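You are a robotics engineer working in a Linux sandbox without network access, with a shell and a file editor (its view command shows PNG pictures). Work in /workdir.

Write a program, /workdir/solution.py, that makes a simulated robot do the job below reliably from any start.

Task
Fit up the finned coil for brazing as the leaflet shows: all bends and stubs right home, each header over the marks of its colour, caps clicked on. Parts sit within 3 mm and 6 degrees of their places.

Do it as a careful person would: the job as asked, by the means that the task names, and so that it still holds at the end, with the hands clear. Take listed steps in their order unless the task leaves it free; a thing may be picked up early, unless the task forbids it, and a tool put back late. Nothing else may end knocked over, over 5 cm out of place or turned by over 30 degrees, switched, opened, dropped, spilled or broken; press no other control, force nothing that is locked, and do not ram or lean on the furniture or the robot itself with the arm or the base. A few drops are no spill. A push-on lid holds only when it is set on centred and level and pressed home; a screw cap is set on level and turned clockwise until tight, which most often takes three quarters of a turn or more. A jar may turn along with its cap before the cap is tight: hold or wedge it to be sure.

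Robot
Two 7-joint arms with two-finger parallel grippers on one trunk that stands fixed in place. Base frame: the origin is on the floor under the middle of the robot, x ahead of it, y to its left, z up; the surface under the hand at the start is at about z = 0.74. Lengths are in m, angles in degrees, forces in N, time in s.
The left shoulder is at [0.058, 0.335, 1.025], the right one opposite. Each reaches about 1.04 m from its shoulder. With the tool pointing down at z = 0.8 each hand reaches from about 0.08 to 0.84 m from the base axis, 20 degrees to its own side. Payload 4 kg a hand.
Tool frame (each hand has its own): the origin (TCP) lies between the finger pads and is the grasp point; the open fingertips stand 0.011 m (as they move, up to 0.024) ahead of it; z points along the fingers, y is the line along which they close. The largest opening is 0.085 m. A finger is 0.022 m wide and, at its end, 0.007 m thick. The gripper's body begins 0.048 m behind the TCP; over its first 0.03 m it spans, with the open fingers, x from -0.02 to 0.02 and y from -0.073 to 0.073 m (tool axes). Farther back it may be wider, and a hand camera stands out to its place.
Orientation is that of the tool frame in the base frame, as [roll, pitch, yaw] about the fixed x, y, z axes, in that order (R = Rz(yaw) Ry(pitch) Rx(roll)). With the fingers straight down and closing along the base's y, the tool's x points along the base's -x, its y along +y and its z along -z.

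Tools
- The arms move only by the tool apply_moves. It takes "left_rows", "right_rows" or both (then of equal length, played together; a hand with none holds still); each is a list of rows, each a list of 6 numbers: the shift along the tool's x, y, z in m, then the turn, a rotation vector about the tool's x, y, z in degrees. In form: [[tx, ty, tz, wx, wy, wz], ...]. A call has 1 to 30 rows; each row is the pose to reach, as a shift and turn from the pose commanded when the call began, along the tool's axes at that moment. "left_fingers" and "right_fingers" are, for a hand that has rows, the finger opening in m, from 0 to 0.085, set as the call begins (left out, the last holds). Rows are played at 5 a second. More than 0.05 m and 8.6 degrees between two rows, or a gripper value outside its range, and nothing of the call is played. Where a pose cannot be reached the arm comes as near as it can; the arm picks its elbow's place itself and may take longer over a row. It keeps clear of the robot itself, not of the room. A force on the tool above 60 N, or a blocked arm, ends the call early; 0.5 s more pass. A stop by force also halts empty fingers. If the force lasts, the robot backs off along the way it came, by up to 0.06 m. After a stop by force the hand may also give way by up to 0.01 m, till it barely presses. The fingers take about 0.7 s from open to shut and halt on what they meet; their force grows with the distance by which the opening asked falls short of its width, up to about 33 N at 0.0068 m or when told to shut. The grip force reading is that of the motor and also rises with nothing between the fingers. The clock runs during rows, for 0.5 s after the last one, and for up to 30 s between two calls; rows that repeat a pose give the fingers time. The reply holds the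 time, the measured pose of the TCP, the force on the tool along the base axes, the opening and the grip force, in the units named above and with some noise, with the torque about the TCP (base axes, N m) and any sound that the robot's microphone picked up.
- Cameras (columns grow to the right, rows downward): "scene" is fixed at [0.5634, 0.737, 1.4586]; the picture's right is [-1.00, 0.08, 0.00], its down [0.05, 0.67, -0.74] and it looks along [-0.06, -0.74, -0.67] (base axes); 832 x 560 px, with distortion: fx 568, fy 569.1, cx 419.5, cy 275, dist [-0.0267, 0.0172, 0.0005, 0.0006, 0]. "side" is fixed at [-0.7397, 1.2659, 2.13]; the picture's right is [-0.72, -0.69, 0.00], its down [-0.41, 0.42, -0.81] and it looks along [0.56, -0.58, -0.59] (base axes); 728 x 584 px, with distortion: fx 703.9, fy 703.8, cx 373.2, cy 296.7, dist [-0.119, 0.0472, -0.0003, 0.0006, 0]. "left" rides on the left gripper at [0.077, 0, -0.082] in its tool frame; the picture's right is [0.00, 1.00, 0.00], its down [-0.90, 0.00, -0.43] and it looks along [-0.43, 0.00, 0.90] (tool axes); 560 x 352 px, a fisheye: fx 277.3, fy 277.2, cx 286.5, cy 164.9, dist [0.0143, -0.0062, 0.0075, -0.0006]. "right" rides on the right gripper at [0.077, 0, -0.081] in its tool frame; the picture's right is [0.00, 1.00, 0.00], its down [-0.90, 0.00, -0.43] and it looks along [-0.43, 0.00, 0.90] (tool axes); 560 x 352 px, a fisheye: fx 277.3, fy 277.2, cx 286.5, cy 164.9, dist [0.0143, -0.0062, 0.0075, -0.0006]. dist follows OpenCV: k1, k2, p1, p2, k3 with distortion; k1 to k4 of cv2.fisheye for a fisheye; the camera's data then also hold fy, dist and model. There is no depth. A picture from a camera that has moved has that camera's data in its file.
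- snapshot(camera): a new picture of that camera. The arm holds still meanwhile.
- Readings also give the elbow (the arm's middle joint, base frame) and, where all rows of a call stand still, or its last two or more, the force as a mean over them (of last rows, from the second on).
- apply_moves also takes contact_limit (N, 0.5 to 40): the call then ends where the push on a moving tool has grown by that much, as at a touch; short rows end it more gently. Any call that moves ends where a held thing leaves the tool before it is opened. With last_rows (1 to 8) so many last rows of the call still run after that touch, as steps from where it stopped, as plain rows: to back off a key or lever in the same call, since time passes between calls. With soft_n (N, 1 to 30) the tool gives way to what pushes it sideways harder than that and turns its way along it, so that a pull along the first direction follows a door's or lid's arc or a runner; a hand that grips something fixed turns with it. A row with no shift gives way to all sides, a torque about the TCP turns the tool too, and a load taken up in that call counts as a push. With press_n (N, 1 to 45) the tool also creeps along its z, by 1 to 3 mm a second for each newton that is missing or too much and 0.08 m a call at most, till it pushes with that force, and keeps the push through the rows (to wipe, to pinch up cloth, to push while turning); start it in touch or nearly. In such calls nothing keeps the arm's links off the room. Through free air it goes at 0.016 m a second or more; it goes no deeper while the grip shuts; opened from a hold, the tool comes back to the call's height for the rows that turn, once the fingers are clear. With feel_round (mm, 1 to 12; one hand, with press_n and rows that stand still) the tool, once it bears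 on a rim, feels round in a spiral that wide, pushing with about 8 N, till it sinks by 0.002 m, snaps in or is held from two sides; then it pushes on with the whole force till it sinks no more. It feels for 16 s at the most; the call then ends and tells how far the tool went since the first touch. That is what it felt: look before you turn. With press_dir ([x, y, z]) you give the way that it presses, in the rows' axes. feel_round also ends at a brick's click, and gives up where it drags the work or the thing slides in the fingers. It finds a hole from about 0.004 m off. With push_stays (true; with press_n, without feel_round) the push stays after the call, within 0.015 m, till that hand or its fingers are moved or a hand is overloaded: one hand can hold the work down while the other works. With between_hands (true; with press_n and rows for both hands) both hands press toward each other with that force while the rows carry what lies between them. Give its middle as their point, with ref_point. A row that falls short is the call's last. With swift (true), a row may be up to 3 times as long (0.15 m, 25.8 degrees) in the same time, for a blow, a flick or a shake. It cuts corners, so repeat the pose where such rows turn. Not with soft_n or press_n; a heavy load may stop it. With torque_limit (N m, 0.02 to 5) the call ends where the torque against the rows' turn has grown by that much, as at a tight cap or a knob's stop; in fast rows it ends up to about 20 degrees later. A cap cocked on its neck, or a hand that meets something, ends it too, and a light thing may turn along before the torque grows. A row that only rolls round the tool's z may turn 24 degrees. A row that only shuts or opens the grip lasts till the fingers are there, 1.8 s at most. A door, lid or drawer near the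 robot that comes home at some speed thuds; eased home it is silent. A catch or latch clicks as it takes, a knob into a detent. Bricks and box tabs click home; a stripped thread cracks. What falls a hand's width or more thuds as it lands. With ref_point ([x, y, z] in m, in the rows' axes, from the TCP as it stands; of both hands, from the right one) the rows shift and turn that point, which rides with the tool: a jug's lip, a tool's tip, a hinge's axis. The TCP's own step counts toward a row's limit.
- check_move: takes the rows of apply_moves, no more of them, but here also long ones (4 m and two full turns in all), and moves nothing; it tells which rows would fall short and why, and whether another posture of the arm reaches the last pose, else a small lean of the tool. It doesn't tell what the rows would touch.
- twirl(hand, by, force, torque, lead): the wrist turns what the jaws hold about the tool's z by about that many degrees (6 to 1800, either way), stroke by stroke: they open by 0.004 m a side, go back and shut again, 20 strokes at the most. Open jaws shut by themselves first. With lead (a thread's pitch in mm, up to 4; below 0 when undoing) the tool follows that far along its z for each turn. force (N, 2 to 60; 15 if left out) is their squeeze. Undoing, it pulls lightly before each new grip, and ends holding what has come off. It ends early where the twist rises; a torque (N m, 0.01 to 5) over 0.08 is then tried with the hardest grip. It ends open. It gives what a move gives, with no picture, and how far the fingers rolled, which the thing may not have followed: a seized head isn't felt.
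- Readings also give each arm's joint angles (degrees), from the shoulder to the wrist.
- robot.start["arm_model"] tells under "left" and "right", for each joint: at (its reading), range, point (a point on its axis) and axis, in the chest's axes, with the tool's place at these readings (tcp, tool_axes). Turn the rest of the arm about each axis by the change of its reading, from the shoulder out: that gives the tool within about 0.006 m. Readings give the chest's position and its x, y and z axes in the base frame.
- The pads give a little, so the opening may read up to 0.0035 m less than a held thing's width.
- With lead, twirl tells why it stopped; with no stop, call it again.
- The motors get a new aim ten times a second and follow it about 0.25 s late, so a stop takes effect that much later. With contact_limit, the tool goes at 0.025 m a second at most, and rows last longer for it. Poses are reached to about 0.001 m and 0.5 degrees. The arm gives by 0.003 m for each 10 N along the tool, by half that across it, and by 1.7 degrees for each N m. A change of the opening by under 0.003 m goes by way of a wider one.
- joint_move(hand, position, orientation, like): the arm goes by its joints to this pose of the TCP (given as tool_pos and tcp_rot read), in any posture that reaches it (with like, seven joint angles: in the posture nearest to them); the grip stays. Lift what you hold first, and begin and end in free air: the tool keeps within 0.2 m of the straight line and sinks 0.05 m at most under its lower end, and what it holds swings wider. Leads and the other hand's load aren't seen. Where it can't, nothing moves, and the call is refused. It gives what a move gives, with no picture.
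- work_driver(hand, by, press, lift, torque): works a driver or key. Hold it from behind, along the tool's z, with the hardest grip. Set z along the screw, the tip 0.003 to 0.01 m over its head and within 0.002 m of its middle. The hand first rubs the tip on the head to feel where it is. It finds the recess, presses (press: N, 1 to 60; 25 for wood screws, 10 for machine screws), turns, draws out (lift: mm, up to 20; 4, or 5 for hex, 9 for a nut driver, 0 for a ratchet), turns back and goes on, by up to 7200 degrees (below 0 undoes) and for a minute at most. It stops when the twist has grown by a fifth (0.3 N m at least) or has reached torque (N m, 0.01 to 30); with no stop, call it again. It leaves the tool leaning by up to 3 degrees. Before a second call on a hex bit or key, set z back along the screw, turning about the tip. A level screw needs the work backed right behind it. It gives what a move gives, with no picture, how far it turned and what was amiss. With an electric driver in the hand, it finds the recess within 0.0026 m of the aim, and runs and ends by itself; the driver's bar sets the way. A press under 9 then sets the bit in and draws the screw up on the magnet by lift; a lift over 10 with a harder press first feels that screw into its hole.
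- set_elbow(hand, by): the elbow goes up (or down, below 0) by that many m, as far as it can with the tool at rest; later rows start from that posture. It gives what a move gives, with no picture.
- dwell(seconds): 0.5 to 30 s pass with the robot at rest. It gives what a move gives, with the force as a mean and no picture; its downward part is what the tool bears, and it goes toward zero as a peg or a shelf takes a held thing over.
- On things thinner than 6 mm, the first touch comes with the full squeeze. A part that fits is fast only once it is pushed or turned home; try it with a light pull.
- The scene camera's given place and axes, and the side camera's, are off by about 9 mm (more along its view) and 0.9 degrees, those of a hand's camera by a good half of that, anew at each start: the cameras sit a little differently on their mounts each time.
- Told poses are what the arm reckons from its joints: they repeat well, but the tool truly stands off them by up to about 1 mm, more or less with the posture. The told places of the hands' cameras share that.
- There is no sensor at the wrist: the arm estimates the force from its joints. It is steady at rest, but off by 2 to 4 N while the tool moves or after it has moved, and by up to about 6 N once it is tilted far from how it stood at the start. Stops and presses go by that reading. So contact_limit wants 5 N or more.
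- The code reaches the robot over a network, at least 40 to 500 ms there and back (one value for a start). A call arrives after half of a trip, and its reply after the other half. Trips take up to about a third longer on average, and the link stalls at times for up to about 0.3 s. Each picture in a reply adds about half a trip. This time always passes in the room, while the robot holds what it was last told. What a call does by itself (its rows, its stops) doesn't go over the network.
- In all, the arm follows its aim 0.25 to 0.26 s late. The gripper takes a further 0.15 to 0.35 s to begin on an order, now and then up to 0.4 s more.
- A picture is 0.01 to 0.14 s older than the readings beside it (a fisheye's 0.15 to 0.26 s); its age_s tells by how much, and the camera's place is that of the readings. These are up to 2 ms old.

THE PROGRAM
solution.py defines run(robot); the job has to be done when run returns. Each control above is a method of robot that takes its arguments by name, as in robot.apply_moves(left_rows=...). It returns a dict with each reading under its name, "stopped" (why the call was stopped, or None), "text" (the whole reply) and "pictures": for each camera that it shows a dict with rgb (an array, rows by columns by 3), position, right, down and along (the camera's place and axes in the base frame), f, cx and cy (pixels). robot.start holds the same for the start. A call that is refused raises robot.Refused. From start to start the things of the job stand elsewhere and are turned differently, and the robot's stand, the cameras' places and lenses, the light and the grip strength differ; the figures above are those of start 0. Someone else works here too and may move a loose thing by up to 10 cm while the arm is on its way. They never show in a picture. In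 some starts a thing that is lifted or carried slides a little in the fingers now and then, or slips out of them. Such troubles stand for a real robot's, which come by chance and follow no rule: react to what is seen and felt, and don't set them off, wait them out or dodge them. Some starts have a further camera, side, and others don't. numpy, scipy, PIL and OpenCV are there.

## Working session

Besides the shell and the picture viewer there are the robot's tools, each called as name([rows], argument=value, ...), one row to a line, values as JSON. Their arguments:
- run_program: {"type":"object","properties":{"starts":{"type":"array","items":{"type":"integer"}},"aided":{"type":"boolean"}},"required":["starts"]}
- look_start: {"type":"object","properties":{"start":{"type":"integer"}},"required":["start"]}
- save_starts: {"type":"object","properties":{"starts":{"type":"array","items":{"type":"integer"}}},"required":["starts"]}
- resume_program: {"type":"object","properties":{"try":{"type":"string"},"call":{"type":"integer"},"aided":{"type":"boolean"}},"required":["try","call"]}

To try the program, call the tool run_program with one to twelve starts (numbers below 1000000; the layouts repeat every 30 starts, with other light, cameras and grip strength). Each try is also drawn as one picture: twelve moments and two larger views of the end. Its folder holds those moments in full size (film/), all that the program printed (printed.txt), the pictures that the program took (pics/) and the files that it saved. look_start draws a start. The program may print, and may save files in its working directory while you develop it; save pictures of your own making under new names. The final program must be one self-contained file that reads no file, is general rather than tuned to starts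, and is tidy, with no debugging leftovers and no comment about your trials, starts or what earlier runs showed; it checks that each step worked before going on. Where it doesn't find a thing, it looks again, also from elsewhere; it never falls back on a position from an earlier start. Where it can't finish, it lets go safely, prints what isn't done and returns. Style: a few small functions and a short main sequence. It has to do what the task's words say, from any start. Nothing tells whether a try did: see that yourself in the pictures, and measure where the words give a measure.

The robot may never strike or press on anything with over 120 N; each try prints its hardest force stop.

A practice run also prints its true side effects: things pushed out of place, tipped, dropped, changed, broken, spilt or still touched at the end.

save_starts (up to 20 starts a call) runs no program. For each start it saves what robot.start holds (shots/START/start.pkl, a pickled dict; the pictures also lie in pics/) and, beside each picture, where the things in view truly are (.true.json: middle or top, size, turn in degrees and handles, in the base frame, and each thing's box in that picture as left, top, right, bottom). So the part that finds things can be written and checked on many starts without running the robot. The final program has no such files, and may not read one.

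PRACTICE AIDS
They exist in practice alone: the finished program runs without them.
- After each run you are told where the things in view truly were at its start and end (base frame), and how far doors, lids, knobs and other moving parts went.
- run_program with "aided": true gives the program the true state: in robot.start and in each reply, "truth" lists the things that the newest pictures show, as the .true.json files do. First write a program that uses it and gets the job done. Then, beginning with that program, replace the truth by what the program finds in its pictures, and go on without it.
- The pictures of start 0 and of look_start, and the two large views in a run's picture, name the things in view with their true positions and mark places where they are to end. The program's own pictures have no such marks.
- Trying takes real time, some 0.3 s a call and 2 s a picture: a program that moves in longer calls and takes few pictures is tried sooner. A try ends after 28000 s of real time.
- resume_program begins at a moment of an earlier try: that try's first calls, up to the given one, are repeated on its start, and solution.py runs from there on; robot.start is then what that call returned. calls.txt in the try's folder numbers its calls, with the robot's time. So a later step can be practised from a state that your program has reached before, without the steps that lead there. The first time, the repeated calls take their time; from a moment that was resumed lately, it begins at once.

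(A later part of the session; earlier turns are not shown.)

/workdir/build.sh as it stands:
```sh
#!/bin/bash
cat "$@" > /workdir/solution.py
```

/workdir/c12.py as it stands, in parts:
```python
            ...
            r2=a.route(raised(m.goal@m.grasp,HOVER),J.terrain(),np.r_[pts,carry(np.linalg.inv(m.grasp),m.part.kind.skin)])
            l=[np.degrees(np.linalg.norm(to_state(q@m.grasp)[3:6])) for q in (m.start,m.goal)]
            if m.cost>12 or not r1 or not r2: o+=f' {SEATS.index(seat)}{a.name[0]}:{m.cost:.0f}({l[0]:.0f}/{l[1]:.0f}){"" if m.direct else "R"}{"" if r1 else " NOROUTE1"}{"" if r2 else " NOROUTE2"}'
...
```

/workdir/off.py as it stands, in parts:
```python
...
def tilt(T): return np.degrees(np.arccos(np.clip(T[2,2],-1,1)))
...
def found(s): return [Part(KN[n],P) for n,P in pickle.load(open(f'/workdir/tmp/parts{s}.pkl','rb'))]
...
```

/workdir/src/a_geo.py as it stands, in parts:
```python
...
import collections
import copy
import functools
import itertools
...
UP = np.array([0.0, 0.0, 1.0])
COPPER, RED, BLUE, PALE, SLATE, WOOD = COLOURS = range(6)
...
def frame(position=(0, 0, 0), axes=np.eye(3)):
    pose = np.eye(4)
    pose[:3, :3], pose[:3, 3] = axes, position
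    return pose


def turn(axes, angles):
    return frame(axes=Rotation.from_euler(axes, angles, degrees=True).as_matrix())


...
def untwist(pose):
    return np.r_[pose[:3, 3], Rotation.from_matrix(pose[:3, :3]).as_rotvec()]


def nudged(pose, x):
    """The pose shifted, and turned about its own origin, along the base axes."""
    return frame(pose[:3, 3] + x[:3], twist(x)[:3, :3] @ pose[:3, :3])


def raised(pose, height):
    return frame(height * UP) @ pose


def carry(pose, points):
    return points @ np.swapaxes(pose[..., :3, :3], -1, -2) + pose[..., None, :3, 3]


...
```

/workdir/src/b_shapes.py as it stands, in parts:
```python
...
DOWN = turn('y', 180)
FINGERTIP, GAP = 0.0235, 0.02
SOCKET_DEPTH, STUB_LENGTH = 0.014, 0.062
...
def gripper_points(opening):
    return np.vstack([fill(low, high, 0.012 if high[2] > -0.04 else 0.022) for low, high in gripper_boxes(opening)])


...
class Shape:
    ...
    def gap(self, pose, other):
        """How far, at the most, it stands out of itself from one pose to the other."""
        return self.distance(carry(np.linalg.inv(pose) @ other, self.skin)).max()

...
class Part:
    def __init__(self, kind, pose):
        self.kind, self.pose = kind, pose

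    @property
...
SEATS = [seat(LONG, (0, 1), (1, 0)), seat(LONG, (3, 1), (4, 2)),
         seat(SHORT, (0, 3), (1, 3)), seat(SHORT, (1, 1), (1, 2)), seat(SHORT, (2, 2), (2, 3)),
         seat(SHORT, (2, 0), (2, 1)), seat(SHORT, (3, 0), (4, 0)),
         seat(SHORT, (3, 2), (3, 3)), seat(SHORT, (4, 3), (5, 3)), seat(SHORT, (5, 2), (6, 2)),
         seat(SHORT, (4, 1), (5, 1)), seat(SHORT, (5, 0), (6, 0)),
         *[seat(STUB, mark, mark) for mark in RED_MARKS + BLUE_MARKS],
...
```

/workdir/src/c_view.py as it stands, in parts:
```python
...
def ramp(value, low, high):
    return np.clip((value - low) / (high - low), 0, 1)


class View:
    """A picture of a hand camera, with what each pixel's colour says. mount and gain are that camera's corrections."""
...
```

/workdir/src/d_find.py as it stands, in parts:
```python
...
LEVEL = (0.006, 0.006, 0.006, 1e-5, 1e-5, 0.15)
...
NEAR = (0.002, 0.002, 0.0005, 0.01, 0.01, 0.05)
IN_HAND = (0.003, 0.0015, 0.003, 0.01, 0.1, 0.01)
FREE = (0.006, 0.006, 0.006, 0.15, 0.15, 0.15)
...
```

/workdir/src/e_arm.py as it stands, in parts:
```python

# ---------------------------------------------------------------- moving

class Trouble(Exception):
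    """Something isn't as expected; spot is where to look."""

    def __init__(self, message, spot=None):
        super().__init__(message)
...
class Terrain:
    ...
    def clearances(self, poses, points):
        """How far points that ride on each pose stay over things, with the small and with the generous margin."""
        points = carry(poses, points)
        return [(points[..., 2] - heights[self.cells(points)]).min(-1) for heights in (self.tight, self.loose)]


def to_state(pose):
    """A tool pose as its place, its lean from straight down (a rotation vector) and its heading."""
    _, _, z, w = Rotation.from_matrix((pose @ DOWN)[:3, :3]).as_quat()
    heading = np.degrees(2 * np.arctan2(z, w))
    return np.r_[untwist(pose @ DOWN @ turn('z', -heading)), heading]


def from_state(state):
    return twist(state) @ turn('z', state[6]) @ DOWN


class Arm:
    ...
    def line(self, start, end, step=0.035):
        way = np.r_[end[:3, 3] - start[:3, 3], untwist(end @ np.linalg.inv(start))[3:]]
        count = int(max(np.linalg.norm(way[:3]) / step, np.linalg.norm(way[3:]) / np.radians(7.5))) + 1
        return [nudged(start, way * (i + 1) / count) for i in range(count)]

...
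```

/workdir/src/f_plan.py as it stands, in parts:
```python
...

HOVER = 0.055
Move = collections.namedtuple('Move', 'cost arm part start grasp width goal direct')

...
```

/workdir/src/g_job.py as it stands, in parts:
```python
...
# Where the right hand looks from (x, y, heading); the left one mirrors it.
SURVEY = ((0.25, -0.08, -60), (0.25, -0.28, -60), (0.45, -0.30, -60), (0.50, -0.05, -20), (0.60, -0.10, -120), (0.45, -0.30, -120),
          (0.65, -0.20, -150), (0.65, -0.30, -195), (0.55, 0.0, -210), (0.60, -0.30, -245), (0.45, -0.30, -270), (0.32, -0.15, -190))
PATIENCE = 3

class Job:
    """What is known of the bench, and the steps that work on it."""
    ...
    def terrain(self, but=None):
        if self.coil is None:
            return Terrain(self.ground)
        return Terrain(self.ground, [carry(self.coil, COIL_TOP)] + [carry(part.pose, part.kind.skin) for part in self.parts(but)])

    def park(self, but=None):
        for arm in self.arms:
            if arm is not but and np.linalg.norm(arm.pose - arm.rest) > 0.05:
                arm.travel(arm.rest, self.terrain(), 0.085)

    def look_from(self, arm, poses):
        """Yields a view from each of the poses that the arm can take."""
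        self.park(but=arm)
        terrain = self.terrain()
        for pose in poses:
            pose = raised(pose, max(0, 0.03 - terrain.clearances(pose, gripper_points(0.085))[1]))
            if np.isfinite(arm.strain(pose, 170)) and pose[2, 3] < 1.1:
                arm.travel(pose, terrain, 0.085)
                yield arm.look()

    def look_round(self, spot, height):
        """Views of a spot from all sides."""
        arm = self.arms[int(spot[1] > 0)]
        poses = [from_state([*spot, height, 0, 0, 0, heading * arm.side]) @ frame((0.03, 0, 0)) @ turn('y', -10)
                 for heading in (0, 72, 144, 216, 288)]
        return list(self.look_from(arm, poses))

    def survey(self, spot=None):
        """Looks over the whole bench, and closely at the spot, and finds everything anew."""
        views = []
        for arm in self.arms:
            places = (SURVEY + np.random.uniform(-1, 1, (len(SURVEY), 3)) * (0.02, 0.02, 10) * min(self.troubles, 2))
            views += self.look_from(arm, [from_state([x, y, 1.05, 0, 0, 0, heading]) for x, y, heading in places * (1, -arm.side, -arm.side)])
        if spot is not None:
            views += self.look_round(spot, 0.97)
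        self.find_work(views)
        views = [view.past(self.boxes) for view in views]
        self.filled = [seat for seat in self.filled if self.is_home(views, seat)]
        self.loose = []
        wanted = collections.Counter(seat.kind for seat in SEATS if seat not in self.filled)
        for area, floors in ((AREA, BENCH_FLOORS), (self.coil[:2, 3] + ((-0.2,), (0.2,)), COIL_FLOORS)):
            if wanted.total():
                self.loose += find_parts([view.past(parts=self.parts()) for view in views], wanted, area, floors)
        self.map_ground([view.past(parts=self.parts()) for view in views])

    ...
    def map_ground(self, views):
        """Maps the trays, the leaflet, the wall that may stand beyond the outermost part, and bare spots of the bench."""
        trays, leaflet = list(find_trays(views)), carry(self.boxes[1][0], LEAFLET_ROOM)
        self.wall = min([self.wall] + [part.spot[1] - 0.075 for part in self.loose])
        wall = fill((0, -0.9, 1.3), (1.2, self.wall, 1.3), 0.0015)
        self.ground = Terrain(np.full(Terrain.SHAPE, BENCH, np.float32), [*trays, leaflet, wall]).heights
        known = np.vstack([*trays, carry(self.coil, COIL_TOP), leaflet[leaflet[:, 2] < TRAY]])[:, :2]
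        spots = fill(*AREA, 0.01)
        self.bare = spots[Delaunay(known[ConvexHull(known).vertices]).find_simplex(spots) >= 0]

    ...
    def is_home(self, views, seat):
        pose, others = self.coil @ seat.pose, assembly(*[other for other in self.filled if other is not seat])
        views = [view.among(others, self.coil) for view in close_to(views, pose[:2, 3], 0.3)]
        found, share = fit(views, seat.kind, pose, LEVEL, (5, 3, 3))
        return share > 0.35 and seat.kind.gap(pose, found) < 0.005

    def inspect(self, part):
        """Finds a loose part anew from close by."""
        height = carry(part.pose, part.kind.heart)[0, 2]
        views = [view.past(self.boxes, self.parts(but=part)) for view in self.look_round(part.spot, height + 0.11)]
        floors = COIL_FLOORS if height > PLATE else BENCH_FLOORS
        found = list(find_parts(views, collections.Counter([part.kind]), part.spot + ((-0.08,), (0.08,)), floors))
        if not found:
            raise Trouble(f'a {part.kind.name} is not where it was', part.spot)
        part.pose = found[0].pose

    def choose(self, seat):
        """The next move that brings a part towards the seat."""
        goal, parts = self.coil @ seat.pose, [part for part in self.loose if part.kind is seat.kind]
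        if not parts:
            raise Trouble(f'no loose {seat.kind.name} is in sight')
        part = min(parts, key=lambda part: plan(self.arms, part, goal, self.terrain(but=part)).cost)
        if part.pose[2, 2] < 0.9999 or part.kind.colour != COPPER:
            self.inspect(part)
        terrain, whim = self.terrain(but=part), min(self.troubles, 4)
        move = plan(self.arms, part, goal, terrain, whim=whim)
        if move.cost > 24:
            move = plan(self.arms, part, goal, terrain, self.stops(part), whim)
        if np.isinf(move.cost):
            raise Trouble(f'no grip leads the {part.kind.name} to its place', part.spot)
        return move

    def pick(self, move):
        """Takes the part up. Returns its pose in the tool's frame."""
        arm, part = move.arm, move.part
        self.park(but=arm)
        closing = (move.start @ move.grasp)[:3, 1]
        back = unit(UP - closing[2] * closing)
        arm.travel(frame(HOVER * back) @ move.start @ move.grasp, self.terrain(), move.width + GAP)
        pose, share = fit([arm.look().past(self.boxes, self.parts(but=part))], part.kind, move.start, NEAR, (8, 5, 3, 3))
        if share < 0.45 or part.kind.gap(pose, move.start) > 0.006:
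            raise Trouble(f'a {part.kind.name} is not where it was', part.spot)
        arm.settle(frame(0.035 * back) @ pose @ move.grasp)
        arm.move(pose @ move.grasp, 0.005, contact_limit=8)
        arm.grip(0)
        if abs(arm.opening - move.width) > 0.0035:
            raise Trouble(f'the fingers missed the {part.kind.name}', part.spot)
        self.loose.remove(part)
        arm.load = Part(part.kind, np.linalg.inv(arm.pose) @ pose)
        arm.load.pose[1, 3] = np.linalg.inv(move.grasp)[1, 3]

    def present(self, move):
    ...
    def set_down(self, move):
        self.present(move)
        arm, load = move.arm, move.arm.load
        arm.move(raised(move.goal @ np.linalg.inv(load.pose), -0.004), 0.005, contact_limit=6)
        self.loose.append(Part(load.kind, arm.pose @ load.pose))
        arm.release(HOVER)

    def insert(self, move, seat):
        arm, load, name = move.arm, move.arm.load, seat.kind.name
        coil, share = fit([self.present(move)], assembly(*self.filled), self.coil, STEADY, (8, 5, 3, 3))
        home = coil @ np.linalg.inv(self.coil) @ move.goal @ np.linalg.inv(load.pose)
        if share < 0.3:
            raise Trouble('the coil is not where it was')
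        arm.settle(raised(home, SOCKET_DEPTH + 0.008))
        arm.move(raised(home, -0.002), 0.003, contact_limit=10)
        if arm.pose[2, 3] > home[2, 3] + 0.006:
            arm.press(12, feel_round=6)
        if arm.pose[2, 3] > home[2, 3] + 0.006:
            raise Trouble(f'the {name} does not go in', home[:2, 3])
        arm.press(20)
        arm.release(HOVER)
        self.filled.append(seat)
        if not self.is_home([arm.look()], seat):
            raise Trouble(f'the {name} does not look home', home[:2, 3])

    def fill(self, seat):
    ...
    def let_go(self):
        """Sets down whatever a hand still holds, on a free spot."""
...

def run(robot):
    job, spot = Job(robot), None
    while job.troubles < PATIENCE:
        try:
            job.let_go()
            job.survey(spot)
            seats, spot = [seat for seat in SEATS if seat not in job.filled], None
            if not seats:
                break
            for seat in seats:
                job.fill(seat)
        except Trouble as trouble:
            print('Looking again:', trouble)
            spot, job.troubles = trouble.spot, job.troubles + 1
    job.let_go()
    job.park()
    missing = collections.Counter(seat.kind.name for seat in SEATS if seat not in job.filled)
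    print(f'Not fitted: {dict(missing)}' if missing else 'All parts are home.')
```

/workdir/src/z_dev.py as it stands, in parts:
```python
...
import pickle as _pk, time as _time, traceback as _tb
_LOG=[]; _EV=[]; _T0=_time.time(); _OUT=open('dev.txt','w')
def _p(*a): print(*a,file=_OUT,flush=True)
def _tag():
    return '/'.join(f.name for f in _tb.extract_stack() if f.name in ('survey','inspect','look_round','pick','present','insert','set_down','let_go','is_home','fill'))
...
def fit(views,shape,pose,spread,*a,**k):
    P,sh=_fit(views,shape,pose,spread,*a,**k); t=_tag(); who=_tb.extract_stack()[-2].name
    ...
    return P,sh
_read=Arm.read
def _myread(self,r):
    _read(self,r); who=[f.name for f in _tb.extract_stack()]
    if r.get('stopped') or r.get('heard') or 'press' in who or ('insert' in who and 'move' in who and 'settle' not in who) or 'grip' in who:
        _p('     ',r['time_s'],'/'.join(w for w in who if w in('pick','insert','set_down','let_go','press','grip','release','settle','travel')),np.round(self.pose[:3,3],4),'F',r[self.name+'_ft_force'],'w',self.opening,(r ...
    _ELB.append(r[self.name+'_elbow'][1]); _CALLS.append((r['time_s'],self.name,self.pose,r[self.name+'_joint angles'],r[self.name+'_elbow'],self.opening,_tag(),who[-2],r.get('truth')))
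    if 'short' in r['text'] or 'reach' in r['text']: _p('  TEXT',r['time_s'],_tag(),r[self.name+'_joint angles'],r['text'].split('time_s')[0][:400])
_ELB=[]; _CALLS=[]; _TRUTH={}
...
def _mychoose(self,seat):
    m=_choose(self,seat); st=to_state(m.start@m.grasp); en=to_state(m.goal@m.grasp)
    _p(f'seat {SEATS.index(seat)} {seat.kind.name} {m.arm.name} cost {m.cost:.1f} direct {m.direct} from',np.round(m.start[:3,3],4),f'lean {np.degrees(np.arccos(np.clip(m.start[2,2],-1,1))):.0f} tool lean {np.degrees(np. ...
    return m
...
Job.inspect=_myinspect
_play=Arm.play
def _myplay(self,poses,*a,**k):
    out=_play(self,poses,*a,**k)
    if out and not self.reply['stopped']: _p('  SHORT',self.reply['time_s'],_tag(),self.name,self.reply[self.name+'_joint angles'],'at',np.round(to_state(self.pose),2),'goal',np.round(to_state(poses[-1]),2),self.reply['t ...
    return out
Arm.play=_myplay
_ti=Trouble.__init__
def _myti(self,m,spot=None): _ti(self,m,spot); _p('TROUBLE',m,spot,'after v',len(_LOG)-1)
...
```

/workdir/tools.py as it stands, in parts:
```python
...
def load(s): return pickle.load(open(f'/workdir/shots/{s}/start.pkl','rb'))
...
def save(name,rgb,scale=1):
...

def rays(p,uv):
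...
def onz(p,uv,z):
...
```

View /workdir/tmp/a.png

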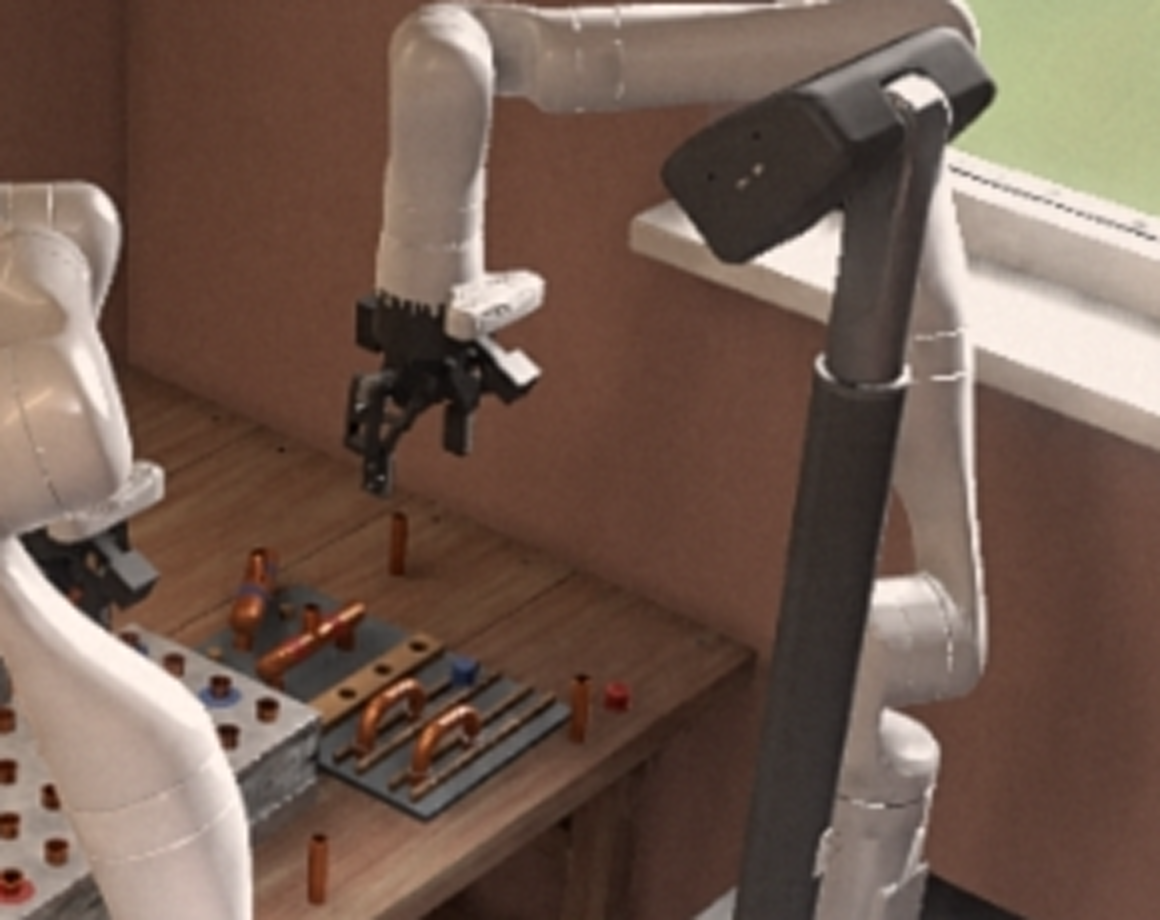

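```bash
cd /workdir && python3 - <<'EOF'
from tools import *
p=load(0)['pictures']['side']
f=lambda u,v:(u/4+330,v/4+100)
A,B=onz(p,[f(755,655),f(128,362)],.74); print(A,B)
n=np.cross(B-A,[0,0,1]); n/=np.linalg.norm(n); o=np.array(p['position'])
for uv in (f(970,262),f(1160,340)):
    d=rays(p,[uv])[0]; X=o+d*((A-o)@n/(d@n)); print('back edge',X)
for z in (1.05,1.1,1.15,1.2): 
    Y=onz(p,[f(632,218),f(1160,412)],z); print(z,Y,(Y-A)@n)
b=load(0)['pictures']['scene']['rgb']
ims=[load(s)['pictures']['side']['rgb'][:300,400:728] for s in (2,4,7,12,14,15,19,29)]
save('a',np.vstack([np.hstack(ims[:4]),np.hstack(ims[4:])]))
EOF
```

```text
[ 0.35496368 -0.63450774  0.74      ] [ 1.16636571 -0.64798251  0.74      ]
back edge [ 0.20968685 -0.63209516  1.17889647]
back edge [ 0.04032154 -0.62928255  1.17209613]
1.05 [[ 0.6112014  -0.74861933  1.05      ]
 [ 0.07704581 -0.75029874  1.05      ]] [0.10984117 0.12038972]
1.1 [[ 0.54865967 -0.65535455  1.1       ]
 [ 0.0392335  -0.65695621  1.1       ]] [0.01762771 0.02768791]
1.15 [[ 0.48611794 -0.56208977  1.15      ]
 [ 0.0014212  -0.56361367  1.15      ]] [-0.07458574 -0.0650139 ]
1.2 [[ 0.42357621 -0.46882498  1.2       ]
 [-0.03639111 -0.47027114  1.2       ]] [-0.16679919 -0.15771571]
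```

View /workdir/tmp/a.png

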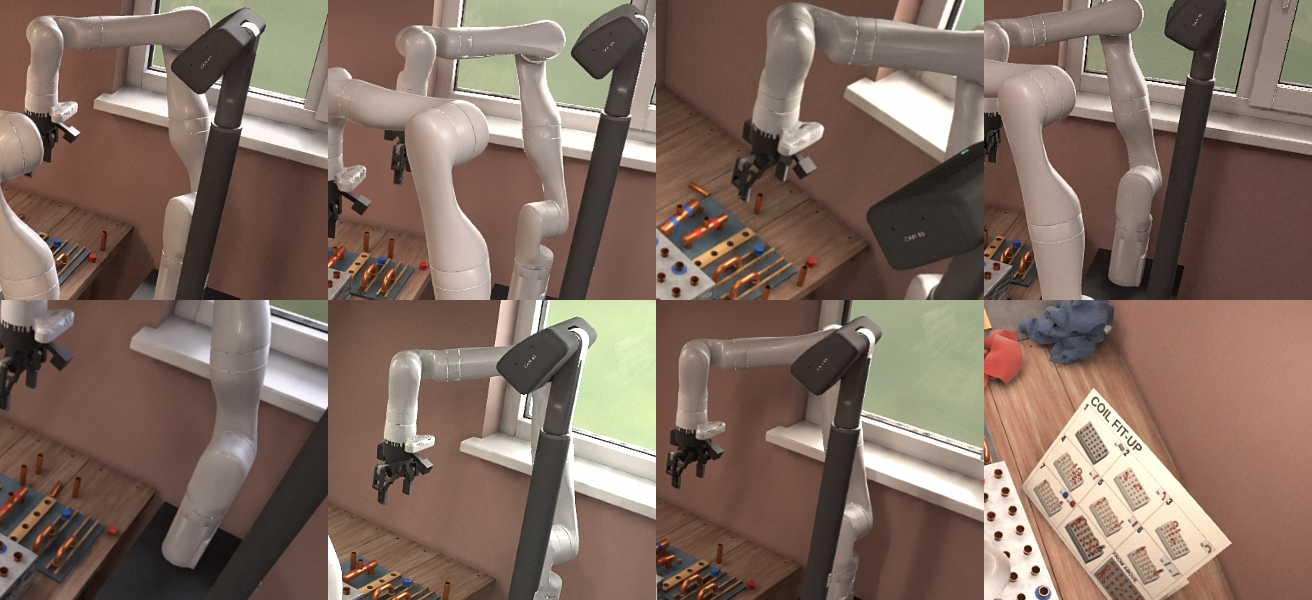

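```bash
cd /workdir && cp -r src old/src_$(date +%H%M) && python3 - <<'EOF'
s=open('src/e_arm.py').read()
a=s.index('def to_state(pose):')
new='''def downwards(x, y, z, heading):
    """The tool pose with the fingers straight down."""
    return frame((x, y, z)) @ turn('z', heading) @ DOWN


class Arm:
    """One arm. It travels by its joints with the elbow up, which keeps the elbow off the wall."""
    UPPER, FORE, HAND = 0.4208, 0.3143, 0.31

    def __init__(self, robot, name, side):
        self.robot, self.name, self.side = robot, name, side
        self.shoulder, self.rest = np.array([0.058, 0.335 * side, 1.025]), downwards(0.28, 0.36 * side, 1.1, 120 * side)
        self.mount, self.gain, self.load, self.clicked = np.zeros(6), np.ones(3), None, False
        self.read(robot.start)

    def read(self, reply):
        """Takes in a reply. Returns whether its call was stopped."""
        self.pose = frame(reply[f'{self.name}_tool_pos']) @ turn('xyz', reply[f'{self.name}_tcp_rot'])
        self.opening = reply[f'{self.name}_grip_width']
        self.clicked |= 'snap' in str(reply.get('heard'))
        return bool(reply['stopped'])

    def play(self, poses, fingers=None, **options):
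        if fingers is not None:
            options[f'{self.name}_fingers'] = float(fingers)
        rows = [(untwist(np.linalg.inv(self.pose) @ pose) * np.repeat((1, 180 / np.pi), 3)).tolist() for pose in poses]
        return self.read(self.robot.apply_moves(**{f'{self.name}_rows': rows}, **options))

    def move(self, pose, step=0.035, **options):
        """Goes to the pose in a straight line."""
        way = np.r_[pose[:3, 3] - self.pose[:3, 3], untwist(pose @ np.linalg.inv(self.pose))[3:]]
        count = min(int(max(np.linalg.norm(way[:3]) / step, np.linalg.norm(way[3:]) / np.radians(7.5))) + 1, 30)
        return self.play([nudged(self.pose, way * (i + 1) / count) for i in range(count)], **options)

    def settle(self, pose):
        """Goes to a pose close by as exactly as it can."""
        for _ in range(4):
            if self.move(pose) or (abs(untwist(np.linalg.inv(pose) @ self.pose)) < np.repeat((0.0005, 0.007), 3)).all():
                return

    def hop(self, pose):
        """Goes to the pose by the joints."""
        like = np.insert(self.joints(pose) * (-self.side, 1, 1, self.side, 1, self.side), 2, 0)
        angles = Rotation.from_matrix(pose[:3, :3]).as_euler('xyz', degrees=True)
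        return self.read(self.robot.joint_move(hand=self.name, position=pose[:3, 3].tolist(), orientation=angles.tolist(), like=like.tolist()))

    def grip(self, opening):
        self.play([self.pose], opening)

    def release(self):
        self.grip(min(self.opening + GAP, 0.085))
        self.load = None
        self.move(raised(self.pose, HOVER), 0.015)

    def press(self, force, **options):
        self.play([self.pose] * 4, press_n=force, press_dir=(-self.pose[2, :3]).tolist(), **options)

    def look(self):
        return View(self.robot.snapshot(camera=self.name)['pictures'][self.name], self.pose, self.opening, self.mount, self.gain)

    def joints(self, poses):
        """For each tool pose: the shoulder's swing and lift, the elbow's fold, and the wrist's sway, bend and roll."""
        x, y, z = np.moveaxis(poses[..., :3, 3] - self.HAND * poses[..., :3, 2] - self.shoulder, -1, 0)
        fold = np.arccos(np.clip((x * x + y * y + z * z - self.UPPER ** 2 - self.FORE ** 2) / (2 * self.UPPER * self.FORE), -1, 1))
        swing = np.arctan2(y, x)
        lift = np.arctan2(np.hypot(x, y), z) - np.arctan2(self.FORE * np.sin(fold), self.UPPER + self.FORE * np.cos(fold))
        hinge = np.stack([-np.sin(swing), np.cos(swing), 0 * swing], -1)
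        forearm = np.cross(hinge, UP) * np.sin(lift + fold)[..., None] + UP * np.cos(lift + fold)[..., None]
        wrist = np.stack([np.cross(hinge, forearm), hinge, forearm], -2) @ poses[..., :3, :3]
        sway, roll = np.arctan2(wrist[..., 1, 2], wrist[..., 0, 2]), np.arctan2(-wrist[..., 2, 1], wrist[..., 2, 0])
        return np.degrees(np.stack([swing, lift, fold, sway, np.arccos(np.clip(wrist[..., 2, 2], -1, 1)), roll], -1))

    def tool_pose(self, swing, lift, fold, sway, bend, roll):
        return (frame(self.shoulder) @ turn('ZY', (swing, lift)) @ frame(self.UPPER * UP) @ turn('y', fold) @ frame(self.FORE * UP)
                @ turn('ZYZ', (sway, bend, roll + 180)) @ frame(self.HAND * UP))

    def strain(self, poses, slack=0):
        """What it costs the arm to take each pose; infinite where it can't. slack widens its joints' ranges."""
        angles = self.joints(poses)
        apart = np.linalg.norm(poses[..., :2, 3] - 0.15 * poses[..., :2, 2] - self.rest[:2, 3] * (1, -1), axis=-1) > 0.24
        able = apart & ((angles + slack > (-90, -15, 19, -100, 15, -166)) & (angles - slack < (90, 90, 139, 100, 111, 166))).all(-1)
        cost = 1.5 * ramp(angles[..., 2], 50, 19) + 2 * ramp(abs(angles[..., 5]), 120, 166) + ramp(abs(angles[..., 3]), 30, 100)
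        return np.where(able, cost + 12 * ramp(poses[..., 2, 2], -0.65, -0.3), np.inf)

    def route(self, goal, terrain, points):
        """Stations that lead over everything, from above the tool to above the goal; None if there are none.

        Where the plain way is out of reach, it passes closer to things, by shorter hops, and then with the arm drawn in.
        """
        start, end = self.joints(self.pose), self.joints(goal)
        for margin, stride, pull in ((1, 4, 0), (1, 4, 0.4), (0, 1, 0), (0, 1, 0.4), (0, 1, 0.8)):
            hops = int(((abs(end - start) / (3, 3, 4, 5, 5, 15)).max() + 10 * pull) / stride) + 1
            along = np.linspace(0, 1, hops * stride + 1)[:, None]
            angles = start + (end - start) * along
            angles[:, 1:5] += ((10, 95, 0, 75) - angles[:, 1:5]) * pull * np.sin(np.pi * along)
            poses = np.array([self.tool_pose(*row) for row in angles])
            need = ndimage.maximum_filter1d(poses[:, 2, 3] + 0.03 - terrain.clearances(poses, points)[margin], 2 * stride + 1)
            poses[:, 2, 3] = np.maximum(poses[:, 2, 3], np.minimum(np.maximum.accumulate(need), np.maximum.accumulate(need[::-1])[::-1]))
            if np.isfinite(self.strain(poses[1:], 4)).all() and self.joints(poses[0])[2] > 10:
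                return poses[::stride]
        return None

    def travel(self, goal, terrain, opening=None):
        """Lifts, goes over everything and comes down to the goal."""
        points = gripper_points(round(max(self.opening, opening or 0), 3))
        stations = self.route(goal, terrain, np.r_[points, carry(self.load.pose, self.load.kind.skin[::3])] if self.load else points)
        if stations is None:
            raise Trouble(f'the {self.name} arm has no clear way')
        stopped = self.move(stations[0], fingers=opening) or any(map(self.hop, stations[1:])) or self.move(goal)
        if stopped or np.linalg.norm(self.pose[:3, 3] - goal[:3, 3]) > 0.015:
            raise Trouble(f'the {self.name} arm was held up, or lost its load', self.pose[:2, 3])
'''
open('src/e_arm.py','w').write(s[:a]+new)
s=open('src/f_plan.py').read().replace('HOVER = 0.055\n','')
open('src/f_plan.py','w').write(s)
s=open('src/e_arm.py').read().replace('''# ---------------------------------------------------------------- moving

''','''# ---------------------------------------------------------------- moving

HOVER = 0.055


''')
open('src/e_arm.py','w').write(s)
EOF
cat > c16.py <<'EOF'
from off import *
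class R: start=__import__('tools').load(0)
J=Job(R)
for a in J.arms:
    print(a.joints(a.rest), a.strain(a.rest))
    P=downwards(.5,.1,.9,100)@turn('xy',(20,-10)); print(abs(a.tool_pose(*a.joints(P))-P).max())
    for x,y,h in np.array(SURVEY)*(1,-a.side,-a.side): print(a.joints(downwards(x,y,1.05,h)).round(),a.strain(downwards(x,y,1.05,h)))
EOF
python3 c16.py
```

```text
[ -6.425 -12.323 107.088  -0.     85.236 -66.425] 0.0
2.7755575615628914e-16
[ 53.   2. 103.  -0.  74. -67.] 0.0
[  16.  -15.  118.   -0.   77. -104.] 0.0
[   5.   12.   92.   -0.   76. -115.] 0.0
[  33.   30.   65.   -0.   85. -127.] 0.31244450606669344
[ 23.  41.  46.  -0.  93. -37.] 0.21709456322079423
[  5.  12.  92.  -0.  76. -55.] 0.0
[ 13.  44.  39.  -0.  96. -17.] 0.5237835952038763
[ 3. 42. 45.  0. 94. 18.] 0.25704520370402834
[34. 42. 44.  0. 94. 64.] 0.2960740963173286
[ 4. 33. 60.  0. 87. 69.] 0.0
[ 5. 12. 92.  0. 76. 95.] 0.0
[ 35.   2. 103.   0.  74.  45.] 0.0
[  6.425 -12.323 107.088   0.     85.236  66.425] 0.0
4.996003610813204e-16
[-53.   2. 103.   0.  74.  67.] 0.0
[-16. -15. 118.   0.  77. 104.] 0.0
[ -5.  12.  92.   0.  76. 115.] 0.0
[-33.  30.  65.   0.  85. 127.] 0.31244450606669344
[-23.  41.  46.   0.  93.  37.] 0.21709456322079423
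[-5. 12. 92.  0. 76. 55.] 0.0
[-13.  44.  39.   0.  96.  17.] 0.5237835952038763
[ -3.  42.  45.  -0.  94. -18.] 0.25704520370402834
[-34.  42.  44.  -0.  94. -64.] 0.2960740963173286
[ -4.  33.  60.  -0.  87. -69.] 0.0
[ -5.  12.  92.  -0.  76. -95.] 0.0
[-35.   2. 103.  -0.  74. -45.] 0.0
```

```bash
cd /workdir && python3 - <<'EOF'
s=open('src/g_job.py').read()
def rep(a,b,n=1):
    global s
    assert s.count(a)>=1,a
    s=s.replace(a,b)
rep("(0.25, -0.28, -60)","(0.28, -0.28, -60)")
rep("PATIENCE = 3","PATIENCE = 4")
rep("np.isfinite(arm.strain(pose, 170))","np.isfinite(arm.strain(pose, 3))")
rep("from_state([*spot, height, 0, 0, 0, heading * arm.side])","downwards(*spot, height, heading * arm.side)")
rep("from_state([x, y, 1.05, 0, 0, 0, heading])","downwards(x, y, 1.05, heading)")
rep('''        views = []
        for arm in self.arms:
''','''        views = []
        if self.coil is None:
            self.stand_by()
        for arm in self.arms:
''')
rep('''    def park(self, but=None):''','''    def stand_by(self):
        """Takes both arms from wherever they stand, high over the bench, to their resting places."""
        for arm in self.arms:
            arm.move(raised(arm.pose, 1.12 - arm.pose[2, 3]))
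            arm.hop(arm.rest)

    def park(self, but=None):''')
rep("fill((0, -0.9, 1.3), (1.2, self.wall, 1.3), 0.0015)","fill((0, -0.9, 2), (1.2, self.wall, 2), 0.0015)")
rep("fit(views, seat.kind, pose, LEVEL, (5, 3, 3))","fit(views, seat.kind, pose, SEATED, (5, 3, 3))")
rep("return share > 0.35 and seat.kind.gap(pose, found) < 0.005","return share > 0.35 and seat.kind.gap(pose, found) < (0.004 if len(views) > 1 else 0.007)")
rep("        part.pose = found[0].pose\n","        part.pose, part.sure = found[0].pose, True\n")
rep("        if part.pose[2, 2] < 0.9999 or part.kind.colour != COPPER:\n","        if not part.sure:\n")
rep("        self.map_ground([view","        for part in self.loose:\n            part.sure = part.pose[2, 2] > 0.9999 and part.kind.colour == COPPER\n        self.map_ground([view")
rep("arm.release(HOVER)","arm.release()")
rep('''        arm.settle(raised(home, SOCKET_DEPTH + 0.008))
        arm.move(raised(home, -0.002), 0.003, contact_limit=10)
        if arm.pose[2, 3] > home[2, 3] + 0.006:
            arm.press(12, feel_round=6)
        if arm.pose[2, 3] > home[2, 3] + 0.006:
            raise Trouble(f'the {name} does not go in', home[:2, 3])
        arm.press(20)
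''','''        arm.settle(raised(home, 2 * SOCKET_DEPTH))
        arm.clicked = False
        arm.move(raised(home, -0.002), 0.003, contact_limit=10)
        for reach in (6, 11):
            if arm.pose[2, 3] > home[2, 3] + 0.009 and not arm.clicked:
                arm.press(12, feel_round=reach)
        if arm.pose[2, 3] > home[2, 3] + 0.009 and not arm.clicked:
            raise Trouble(f'the {name} does not go in', home[:2, 3])
        arm.press(20)
        if seat.kind.colour != COPPER and not arm.clicked:
            raise Trouble(f'the {name} does not click on', home[:2, 3])
''')
rep('''        self.loose.remove(part)
''','''        if arm.move(raised(arm.pose, 0.016), 0.004, contact_limit=14):
            raise Trouble(f'the {part.kind.name} does not come up', part.spot)
        self.loose.remove(part)
''')
rep('''        if abs(arm.opening - move.width) > 0.0035:
            raise Trouble(f'the fingers missed the {part.kind.name}', part.spot)
''','''        held = Part(part.kind, np.linalg.inv(arm.pose) @ pose)
        held.pose[1, 3] = np.linalg.inv(move.grasp)[1, 3]
        if abs(arm.opening - move.width) > 0.0035:
            raise Trouble(f'the fingers missed the {part.kind.name}', part.spot)
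''')
rep('''        arm.load = Part(part.kind, np.linalg.inv(arm.pose) @ pose)
        arm.load.pose[1, 3] = np.linalg.inv(move.grasp)[1, 3]
''','''        arm.load = held
''')
a=s.index('def run(robot):')
s=s[:a]+'''def run(robot):
    job, spot = Job(robot), None
    while job.troubles < PATIENCE:
        try:
            job.let_go()
            job.survey(spot)
            seats, spot = [seat for seat in SEATS if seat not in job.filled], None
            if not seats:
                break
            for seat in seats:
                job.fill(seat)
        except (Trouble, robot.Refused) as trouble:
            print('Looking again:', trouble)
            spot, job.troubles = getattr(trouble, 'spot', None), job.troubles + 1
    for step in (job.let_go, job.park):
        with contextlib.suppress(Trouble, robot.Refused):
            step()
    missing = collections.Counter(seat.kind.name for seat in SEATS if seat not in job.filled)
    print(f'Not fitted: {dict(missing)}' if missing else 'All parts are home.')
'''
open('src/g_job.py','w').write(s)
s=open('src/a_geo.py').read(); rep("import copy\n","import contextlib\nimport copy\n"); open('src/a_geo.py','w').write(s)
s=open('src/b_shapes.py').read(); rep("        self.kind, self.pose = kind, pose\n","        self.kind, self.pose, self.sure = kind, pose, False\n"); open('src/b_shapes.py','w').write(s)
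s=open('src/d_find.py').read(); rep("IN_HAND = ","SEATED = (0.0007, 0.0007, 0.006, 0.02, 0.02, 0.01)\nIN_HAND = "); open('src/d_find.py','w').write(s)
s=open('src/z_dev.py').read()
rep("    _read(self,r); who=","    out=_read(self,r); who=")
a=s.index("    if 'short' in r['text']"); b=s.index('\n',a)
s=s[:a]+"    return out"+s[b:]
a=s.index("_play=Arm.play"); b=s.index("_ti=Trouble")
s=s[:a]+'''_release=Arm.release; _PULLED=set()
def _myrelease(self):
    if _PULL and self.load and 'insert' in _tag() and self.load.kind not in _PULLED:
        _PULLED.add(self.load.kind); P=self.pose
        self.move(raised(P,.006),.001,contact_limit=8); _p('PULL',self.load.kind.name,f'dz {(self.pose-P)[2,3]*1e3:.1f}',_CALLS[-1][-1])
        self.press(20)
    _release(self)
Arm.release=_myrelease; _PULL=True
_ti=Trouble'''+s[b+len("_ti=Trouble"):]
rep("who[-2],r.get('truth')))","who[-2],r.get('truth'),(r[self.name+'_ft_force'],(r.get('stopped') or '')[:90])))")
rep("st=to_state(m.start@m.grasp); en=to_state(m.goal@m.grasp)","st,en=[np.degrees(np.arccos(-(q@m.grasp)[2,2].clip(-1,1))) for q in (m.start,m.goal)]")
rep("{np.degrees(np.linalg.norm(st[3:6])):.0f}/{np.degrees(np.linalg.norm(en[3:6])):.0f}","{st:.0f}/{en:.0f}")
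rep("_LOG=[];","np.set_printoptions(suppress=True,linewidth=200)\n_LOG=[];")
open('src/z_dev.py','w').write(s)
s=open('c12.py').read()
rep("l=[np.degrees(np.linalg.norm(to_state(q@m.grasp)[3:6])) for q in (m.start,m.goal)]","l=[180-tilt(q@m.grasp) for q in (m.start,m.goal)]; r1,r2=r1 is not None,r2 is not None")
open('c12.py','w').write(s)
EOF
python3 c12.py
```

```text
0: 5s
1: 14r:33(0/0)R 14l:19(45/45) 15r:36(0/0)R 15l:19(45/45) 16l:13(15/15) 18r:18(12/30) 7s
2: 15r:28(40/45) 6s
3: 15r:19(14/45) 18r:18(12/30) 5s
4: 16r:12(15/15) 5s
5: 18r:21(15/15) 5s
6: 16l:17(30/30) 18r:16(20/30) 5s
7: 15r:51(6/15)R 15r:20(45/45) 6s
8: 18r:13(30/30) 5s
9: 11l:17(45/45) 18r:33(15/15)R 18l:16(45/45) 6s
10: 16r:20(45/45) 18r:16(30/30) 5s
11: 18r:30(15/15)R 6s
12: 14r:21(39/45) FAIL(no grip leads the stub to its place) FAIL(no grip leads the blue header to its place) 18r:24(15/15) 7s
29: 15r:22(38/45) 19r:12(15/15) 5s
```

```bash
cd /workdir && ./build.sh src/*.py
```

```text
(no output)
```

run_program(starts=[0,3,8,10], aided=true)

```text
start 0: the program ran to its end; ended at 1559 s after 1143 calls; force stops 0; side effects: none; picture: runs/015_start0/film.png
truly, at the start (base frame, m): finned coil middle [0.575, -0.002, 0.792], turned -87.0 degrees; short bend middle [0.413, 0.367, 0.776], turned -91.0 degrees; short bend middle [0.411, 0.267, 0.776], turned -91.0 degrees; short bend middle [0.475, 0.366, 0.776], turned -91.0 degrees; short bend middle [0.473, 0.266, 0.776], turned -91.0 degrees; short bend middle [0.537, 0.365, 0.776], turned -91.0 degrees; short bend middle [0.535, 0.265, 0.776], turned -91.0 degrees; short bend middle [0.599, 0.365, 0.776], turned -91.0 degrees; short bend middle [0.597, 0.265, 0.776], turned -91.0 degrees; short bend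 middle [0.661, 0.364, 0.776], turned -91.0 degrees; short bend middle [0.659, 0.264, 0.776], turned -91.0 degrees; long bend middle [0.429, -0.294, 0.776], turned -88.0 degrees; long bend middle [0.487, -0.292, 0.776], turned -88.0 degrees; stub tube middle [0.668, -0.516, 0.771], turned 80.0 degrees; stub tube middle [0.395, -0.093, 0.771], turned 73.0 degrees; stub tube middle [0.382, -0.416, 0.771], turned 134.0 degrees
truly, at the end (base frame, m): finned coil middle [0.575, -0.002, 0.792], turned -87.0 degrees; short bend middle [0.507, -0.131, 0.857], turned 93.0 degrees; short bend middle [0.554, -0.078, 0.857], turned 93.0 degrees; short bend middle [0.654, -0.073, 0.857], turned 93.0 degrees; short bend middle [0.607, -0.126, 0.857], turned -87.0 degrees; short bend middle [0.625, 0.001, 0.857], turned -177.0 degrees; short bend middle [0.502, -0.031, 0.857], turned 93.0 degrees; short bend middle [0.57, 0.098, 0.857], turned 3.0 degrees; short bend middle [0.623, 0.05, 0.857], turned -177.0 degrees; short bend middle [0.644, 0.127, 0.857], turned 93.0 degrees; short bend middle [0.523, 0.045, 0.857], turned 3.0 degrees; long bend middle [0.519, 0.12, 0.857], turned -132.0 degrees; long bend middle [0.576, -0.027, 0.857], turned -42.0 degrees; stub tube middle [0.558, -0.153, 0.861], turned 85.0 degrees; stub tube middle [0.493, 0.144, 0.861], turned -24.0 degrees; stub tube middle [0.593, 0.149, 0.861], turned -115.0 degrees
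Looking again: a blue header is not where it was
All parts are home.
views 146 real 1223 elbow -0.44

start 3: the program ran to its end; ended at 1716 s after 1240 calls; force stops 0; side effects: none; picture: runs/015_start3/film.png
truly, at the start (base frame, m): finned coil middle [0.516, 0.001, 0.792], turned -90.0 degrees; short bend middle [0.353, 0.37, 0.776], turned -92.0 degrees; short bend middle [0.35, 0.27, 0.776], turned -92.0 degrees; short bend middle [0.415, 0.368, 0.776], turned -92.0 degrees; short bend middle [0.412, 0.268, 0.776], turned -92.0 degrees; short bend middle [0.477, 0.366, 0.776], turned -92.0 degrees; short bend middle [0.474, 0.266, 0.776], turned -92.0 degrees; short bend middle [0.539, 0.364, 0.776], turned -92.0 degrees; short bend middle [0.536, 0.264, 0.776], turned -92.0 degrees; short bend middle [0.601, 0.362, 0.776], turned -92.0 degrees; short bend middle [0.598, 0.262, 0.776], turned -92.0 degrees; long bend middle [0.374, -0.29, 0.776], turned -90.0 degrees; long bend middle [0.432, -0.29, 0.776], turned -90.0 degrees; stub tube middle [0.606, -0.206, 0.774], turned 15.0 degrees; stub tube middle [0.702, 0.009, 0.771], turned -89.0 degrees; stub tube middle [0.474, -0.47, 0.771], turned 113.0 degrees
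truly, at the end (base frame, m): finned coil middle [0.516, 0.001, 0.792], turned -90.0 degrees; short bend middle [0.442, -0.124, 0.857], turned 90.0 degrees; short bend middle [0.492, -0.074, 0.857], turned 90.0 degrees; short bend middle [0.542, -0.123, 0.857], turned 90.0 degrees; short bend middle [0.592, -0.073, 0.857], turned 90.0 degrees; short bend middle [0.566, 0.002, 0.857], turned 0.0 degrees; short bend middle [0.441, -0.024, 0.857], turned -90.0 degrees; short bend middle [0.466, 0.051, 0.857], turned -180.0 degrees; short bend middle [0.516, 0.102, 0.857], turned -180.0 degrees; short bend middle [0.566, 0.052, 0.857], turned 0.0 degrees; short bend middle [0.59, 0.127, 0.857], turned -90.0 degrees; long bend middle [0.516, -0.024, 0.857], turned -45.0 degrees; long bend middle [0.466, 0.126, 0.857], turned -135.0 degrees; stub tube middle [0.492, -0.149, 0.861], turned 33.0 degrees; stub tube middle [0.592, -0.148, 0.861], turned 59.0 degrees; stub tube middle [0.54, 0.152, 0.861], turned -116.0 degrees
Looking again: the right arm was held up, or lost its load
All parts are home.
views 158 real 1382 elbow -0.43

start 8: the program ran to its end; ended at 2308 s after 1638 calls; force stops 0; side effects: none; picture: runs/015_start8/film.png
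truly, at the start (base frame, m): finned coil middle [0.497, 0.106, 0.792], turned -94.0 degrees; short bend middle [0.324, 0.47, 0.776], turned -90.0 degrees; short bend middle [0.324, 0.37, 0.776], turned -90.0 degrees; short bend middle [0.386, 0.47, 0.776], turned -90.0 degrees; short bend middle [0.386, 0.37, 0.776], turned -90.0 degrees; short bend middle [0.448, 0.47, 0.776], turned -90.0 degrees; short bend middle [0.448, 0.37, 0.776], turned -90.0 degrees; short bend middle [0.51, 0.47, 0.776], turned -90.0 degrees; short bend middle [0.51, 0.37, 0.776], turned -90.0 degrees; short bend middle [0.572, 0.47, 0.776], turned -90.0 degrees; short bend middle [0.572, 0.37, 0.776], turned -90.0 degrees; long bend middle [0.29, -0.187, 0.772], turned -27.0 degrees; long bend middle [0.382, -0.19, 0.776], turned -90.0 degrees; stub tube middle [0.461, -0.126, 0.78], turned 26.0 degrees; stub tube middle [0.278, -0.378, 0.771], turned 160.0 degrees; stub tube middle [0.325, -0.087, 0.771], turned 90.0 degrees
truly, at the end (base frame, m): finned coil middle [0.497, 0.106, 0.792], turned -94.0 degrees; short bend middle [0.414, -0.014, 0.857], turned 87.0 degrees; short bend middle [0.55, 0.153, 0.857], turned 176.0 degrees; short bend middle [0.567, 0.027, 0.857], turned -94.0 degrees; short bend middle [0.503, 0.206, 0.857], turned 176.0 degrees; short bend middle [0.547, 0.103, 0.857], turned -3.0 degrees; short bend middle [0.514, -0.02, 0.857], turned 86.0 degrees; short bend middle [0.45, 0.159, 0.857], turned -3.0 degrees; short bend middle [0.467, 0.033, 0.857], turned 87.0 degrees; short bend middle [0.42, 0.086, 0.857], turned -93.0 degrees; short bend middle [0.579, 0.226, 0.857], turned 86.0 degrees; long bend middle [0.495, 0.081, 0.857], turned 131.0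 degrees; long bend middle [0.454, 0.234, 0.857], turned 42.0 degrees; stub tube middle [0.431, 0.26, 0.861], turned 82.0 degrees; stub tube middle [0.463, -0.042, 0.861], turned -137.0 degrees; stub tube middle [0.563, -0.048, 0.861], turned -164.0 degrees
Looking again: the left arm was held up, or lost its load
Looking again: the stub does not look home
Looking again: the stub does not look home
All parts are home.
views 222 real 1736 elbow -0.38

start 10: the program ran to its end; ended at 1971 s after 1186 calls; force stops 0; side effects: none; picture: runs/015_start10/film.png
truly, at the start (base frame, m): finned coil middle [0.425, 0.102, 0.792], turned -96.0 degrees; short bend middle [0.324, 0.47, 0.776], turned -90.0 degrees; short bend middle [0.324, 0.37, 0.776], turned -90.0 degrees; short bend middle [0.386, 0.47, 0.776], turned -90.0 degrees; short bend middle [0.386, 0.37, 0.776], turned -90.0 degrees; short bend middle [0.448, 0.47, 0.776], turned -90.0 degrees; short bend middle [0.448, 0.37, 0.776], turned -90.0 degrees; short bend middle [0.51, 0.47, 0.776], turned -90.0 degrees; short bend middle [0.51, 0.37, 0.776], turned -90.0 degrees; short bend middle [0.572, 0.47, 0.776], turned -90.0 degrees; short bend middle [0.572, 0.37, 0.776], turned -90.0 degrees; long bend middle [0.28, -0.195, 0.772], turned 119.0 degrees; long bend middle [0.382, -0.19, 0.776], turned -90.0 degrees; stub tube middle [0.627, 0.164, 0.771], turned 50.0 degrees; stub tube middle [0.371, -0.408, 0.771], turned -61.0 degrees; stub tube middle [0.642, -0.061, 0.771], turned 57.0 degrees
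truly, at the end (base frame, m): finned coil middle [0.425, 0.102, 0.792], turned -96.0 degrees; short bend middle [0.338, -0.014, 0.857], turned -96.0 degrees; short bend middle [0.48, 0.147, 0.857], turned 174.0 degrees; short bend middle [0.475, 0.097, 0.857], turned 174.0 degrees; short bend middle [0.436, 0.202, 0.857], turned 174.0 degrees; short bend middle [0.492, 0.02, 0.857], turned -96.0 degrees; short bend middle [0.381, 0.157, 0.857], turned 174.0 degrees; short bend middle [0.437, -0.025, 0.857], turned 84.0 degrees; short bend middle [0.348, 0.085, 0.857], turned 84.0 degrees; short bend middle [0.393, 0.03, 0.857], turned -96.0 degrees; short bend middle [0.513, 0.219, 0.857], turned -96.0 degrees; long bend middle [0.423, 0.077, 0.857], turned -51.0 degrees; long bend middle [0.388, 0.232, 0.857], turned 39.0 degrees; stub tube middle [0.366, 0.259, 0.861], turned 150.0 degrees; stub tube middle [0.485, -0.054, 0.861], turned 6.0 degrees; stub tube middle [0.466, 0.249, 0.861], turned 49.0 degrees
Looking again: the short bend does not go in
All parts are home.
views 153 real 1494 elbow -0.40
```

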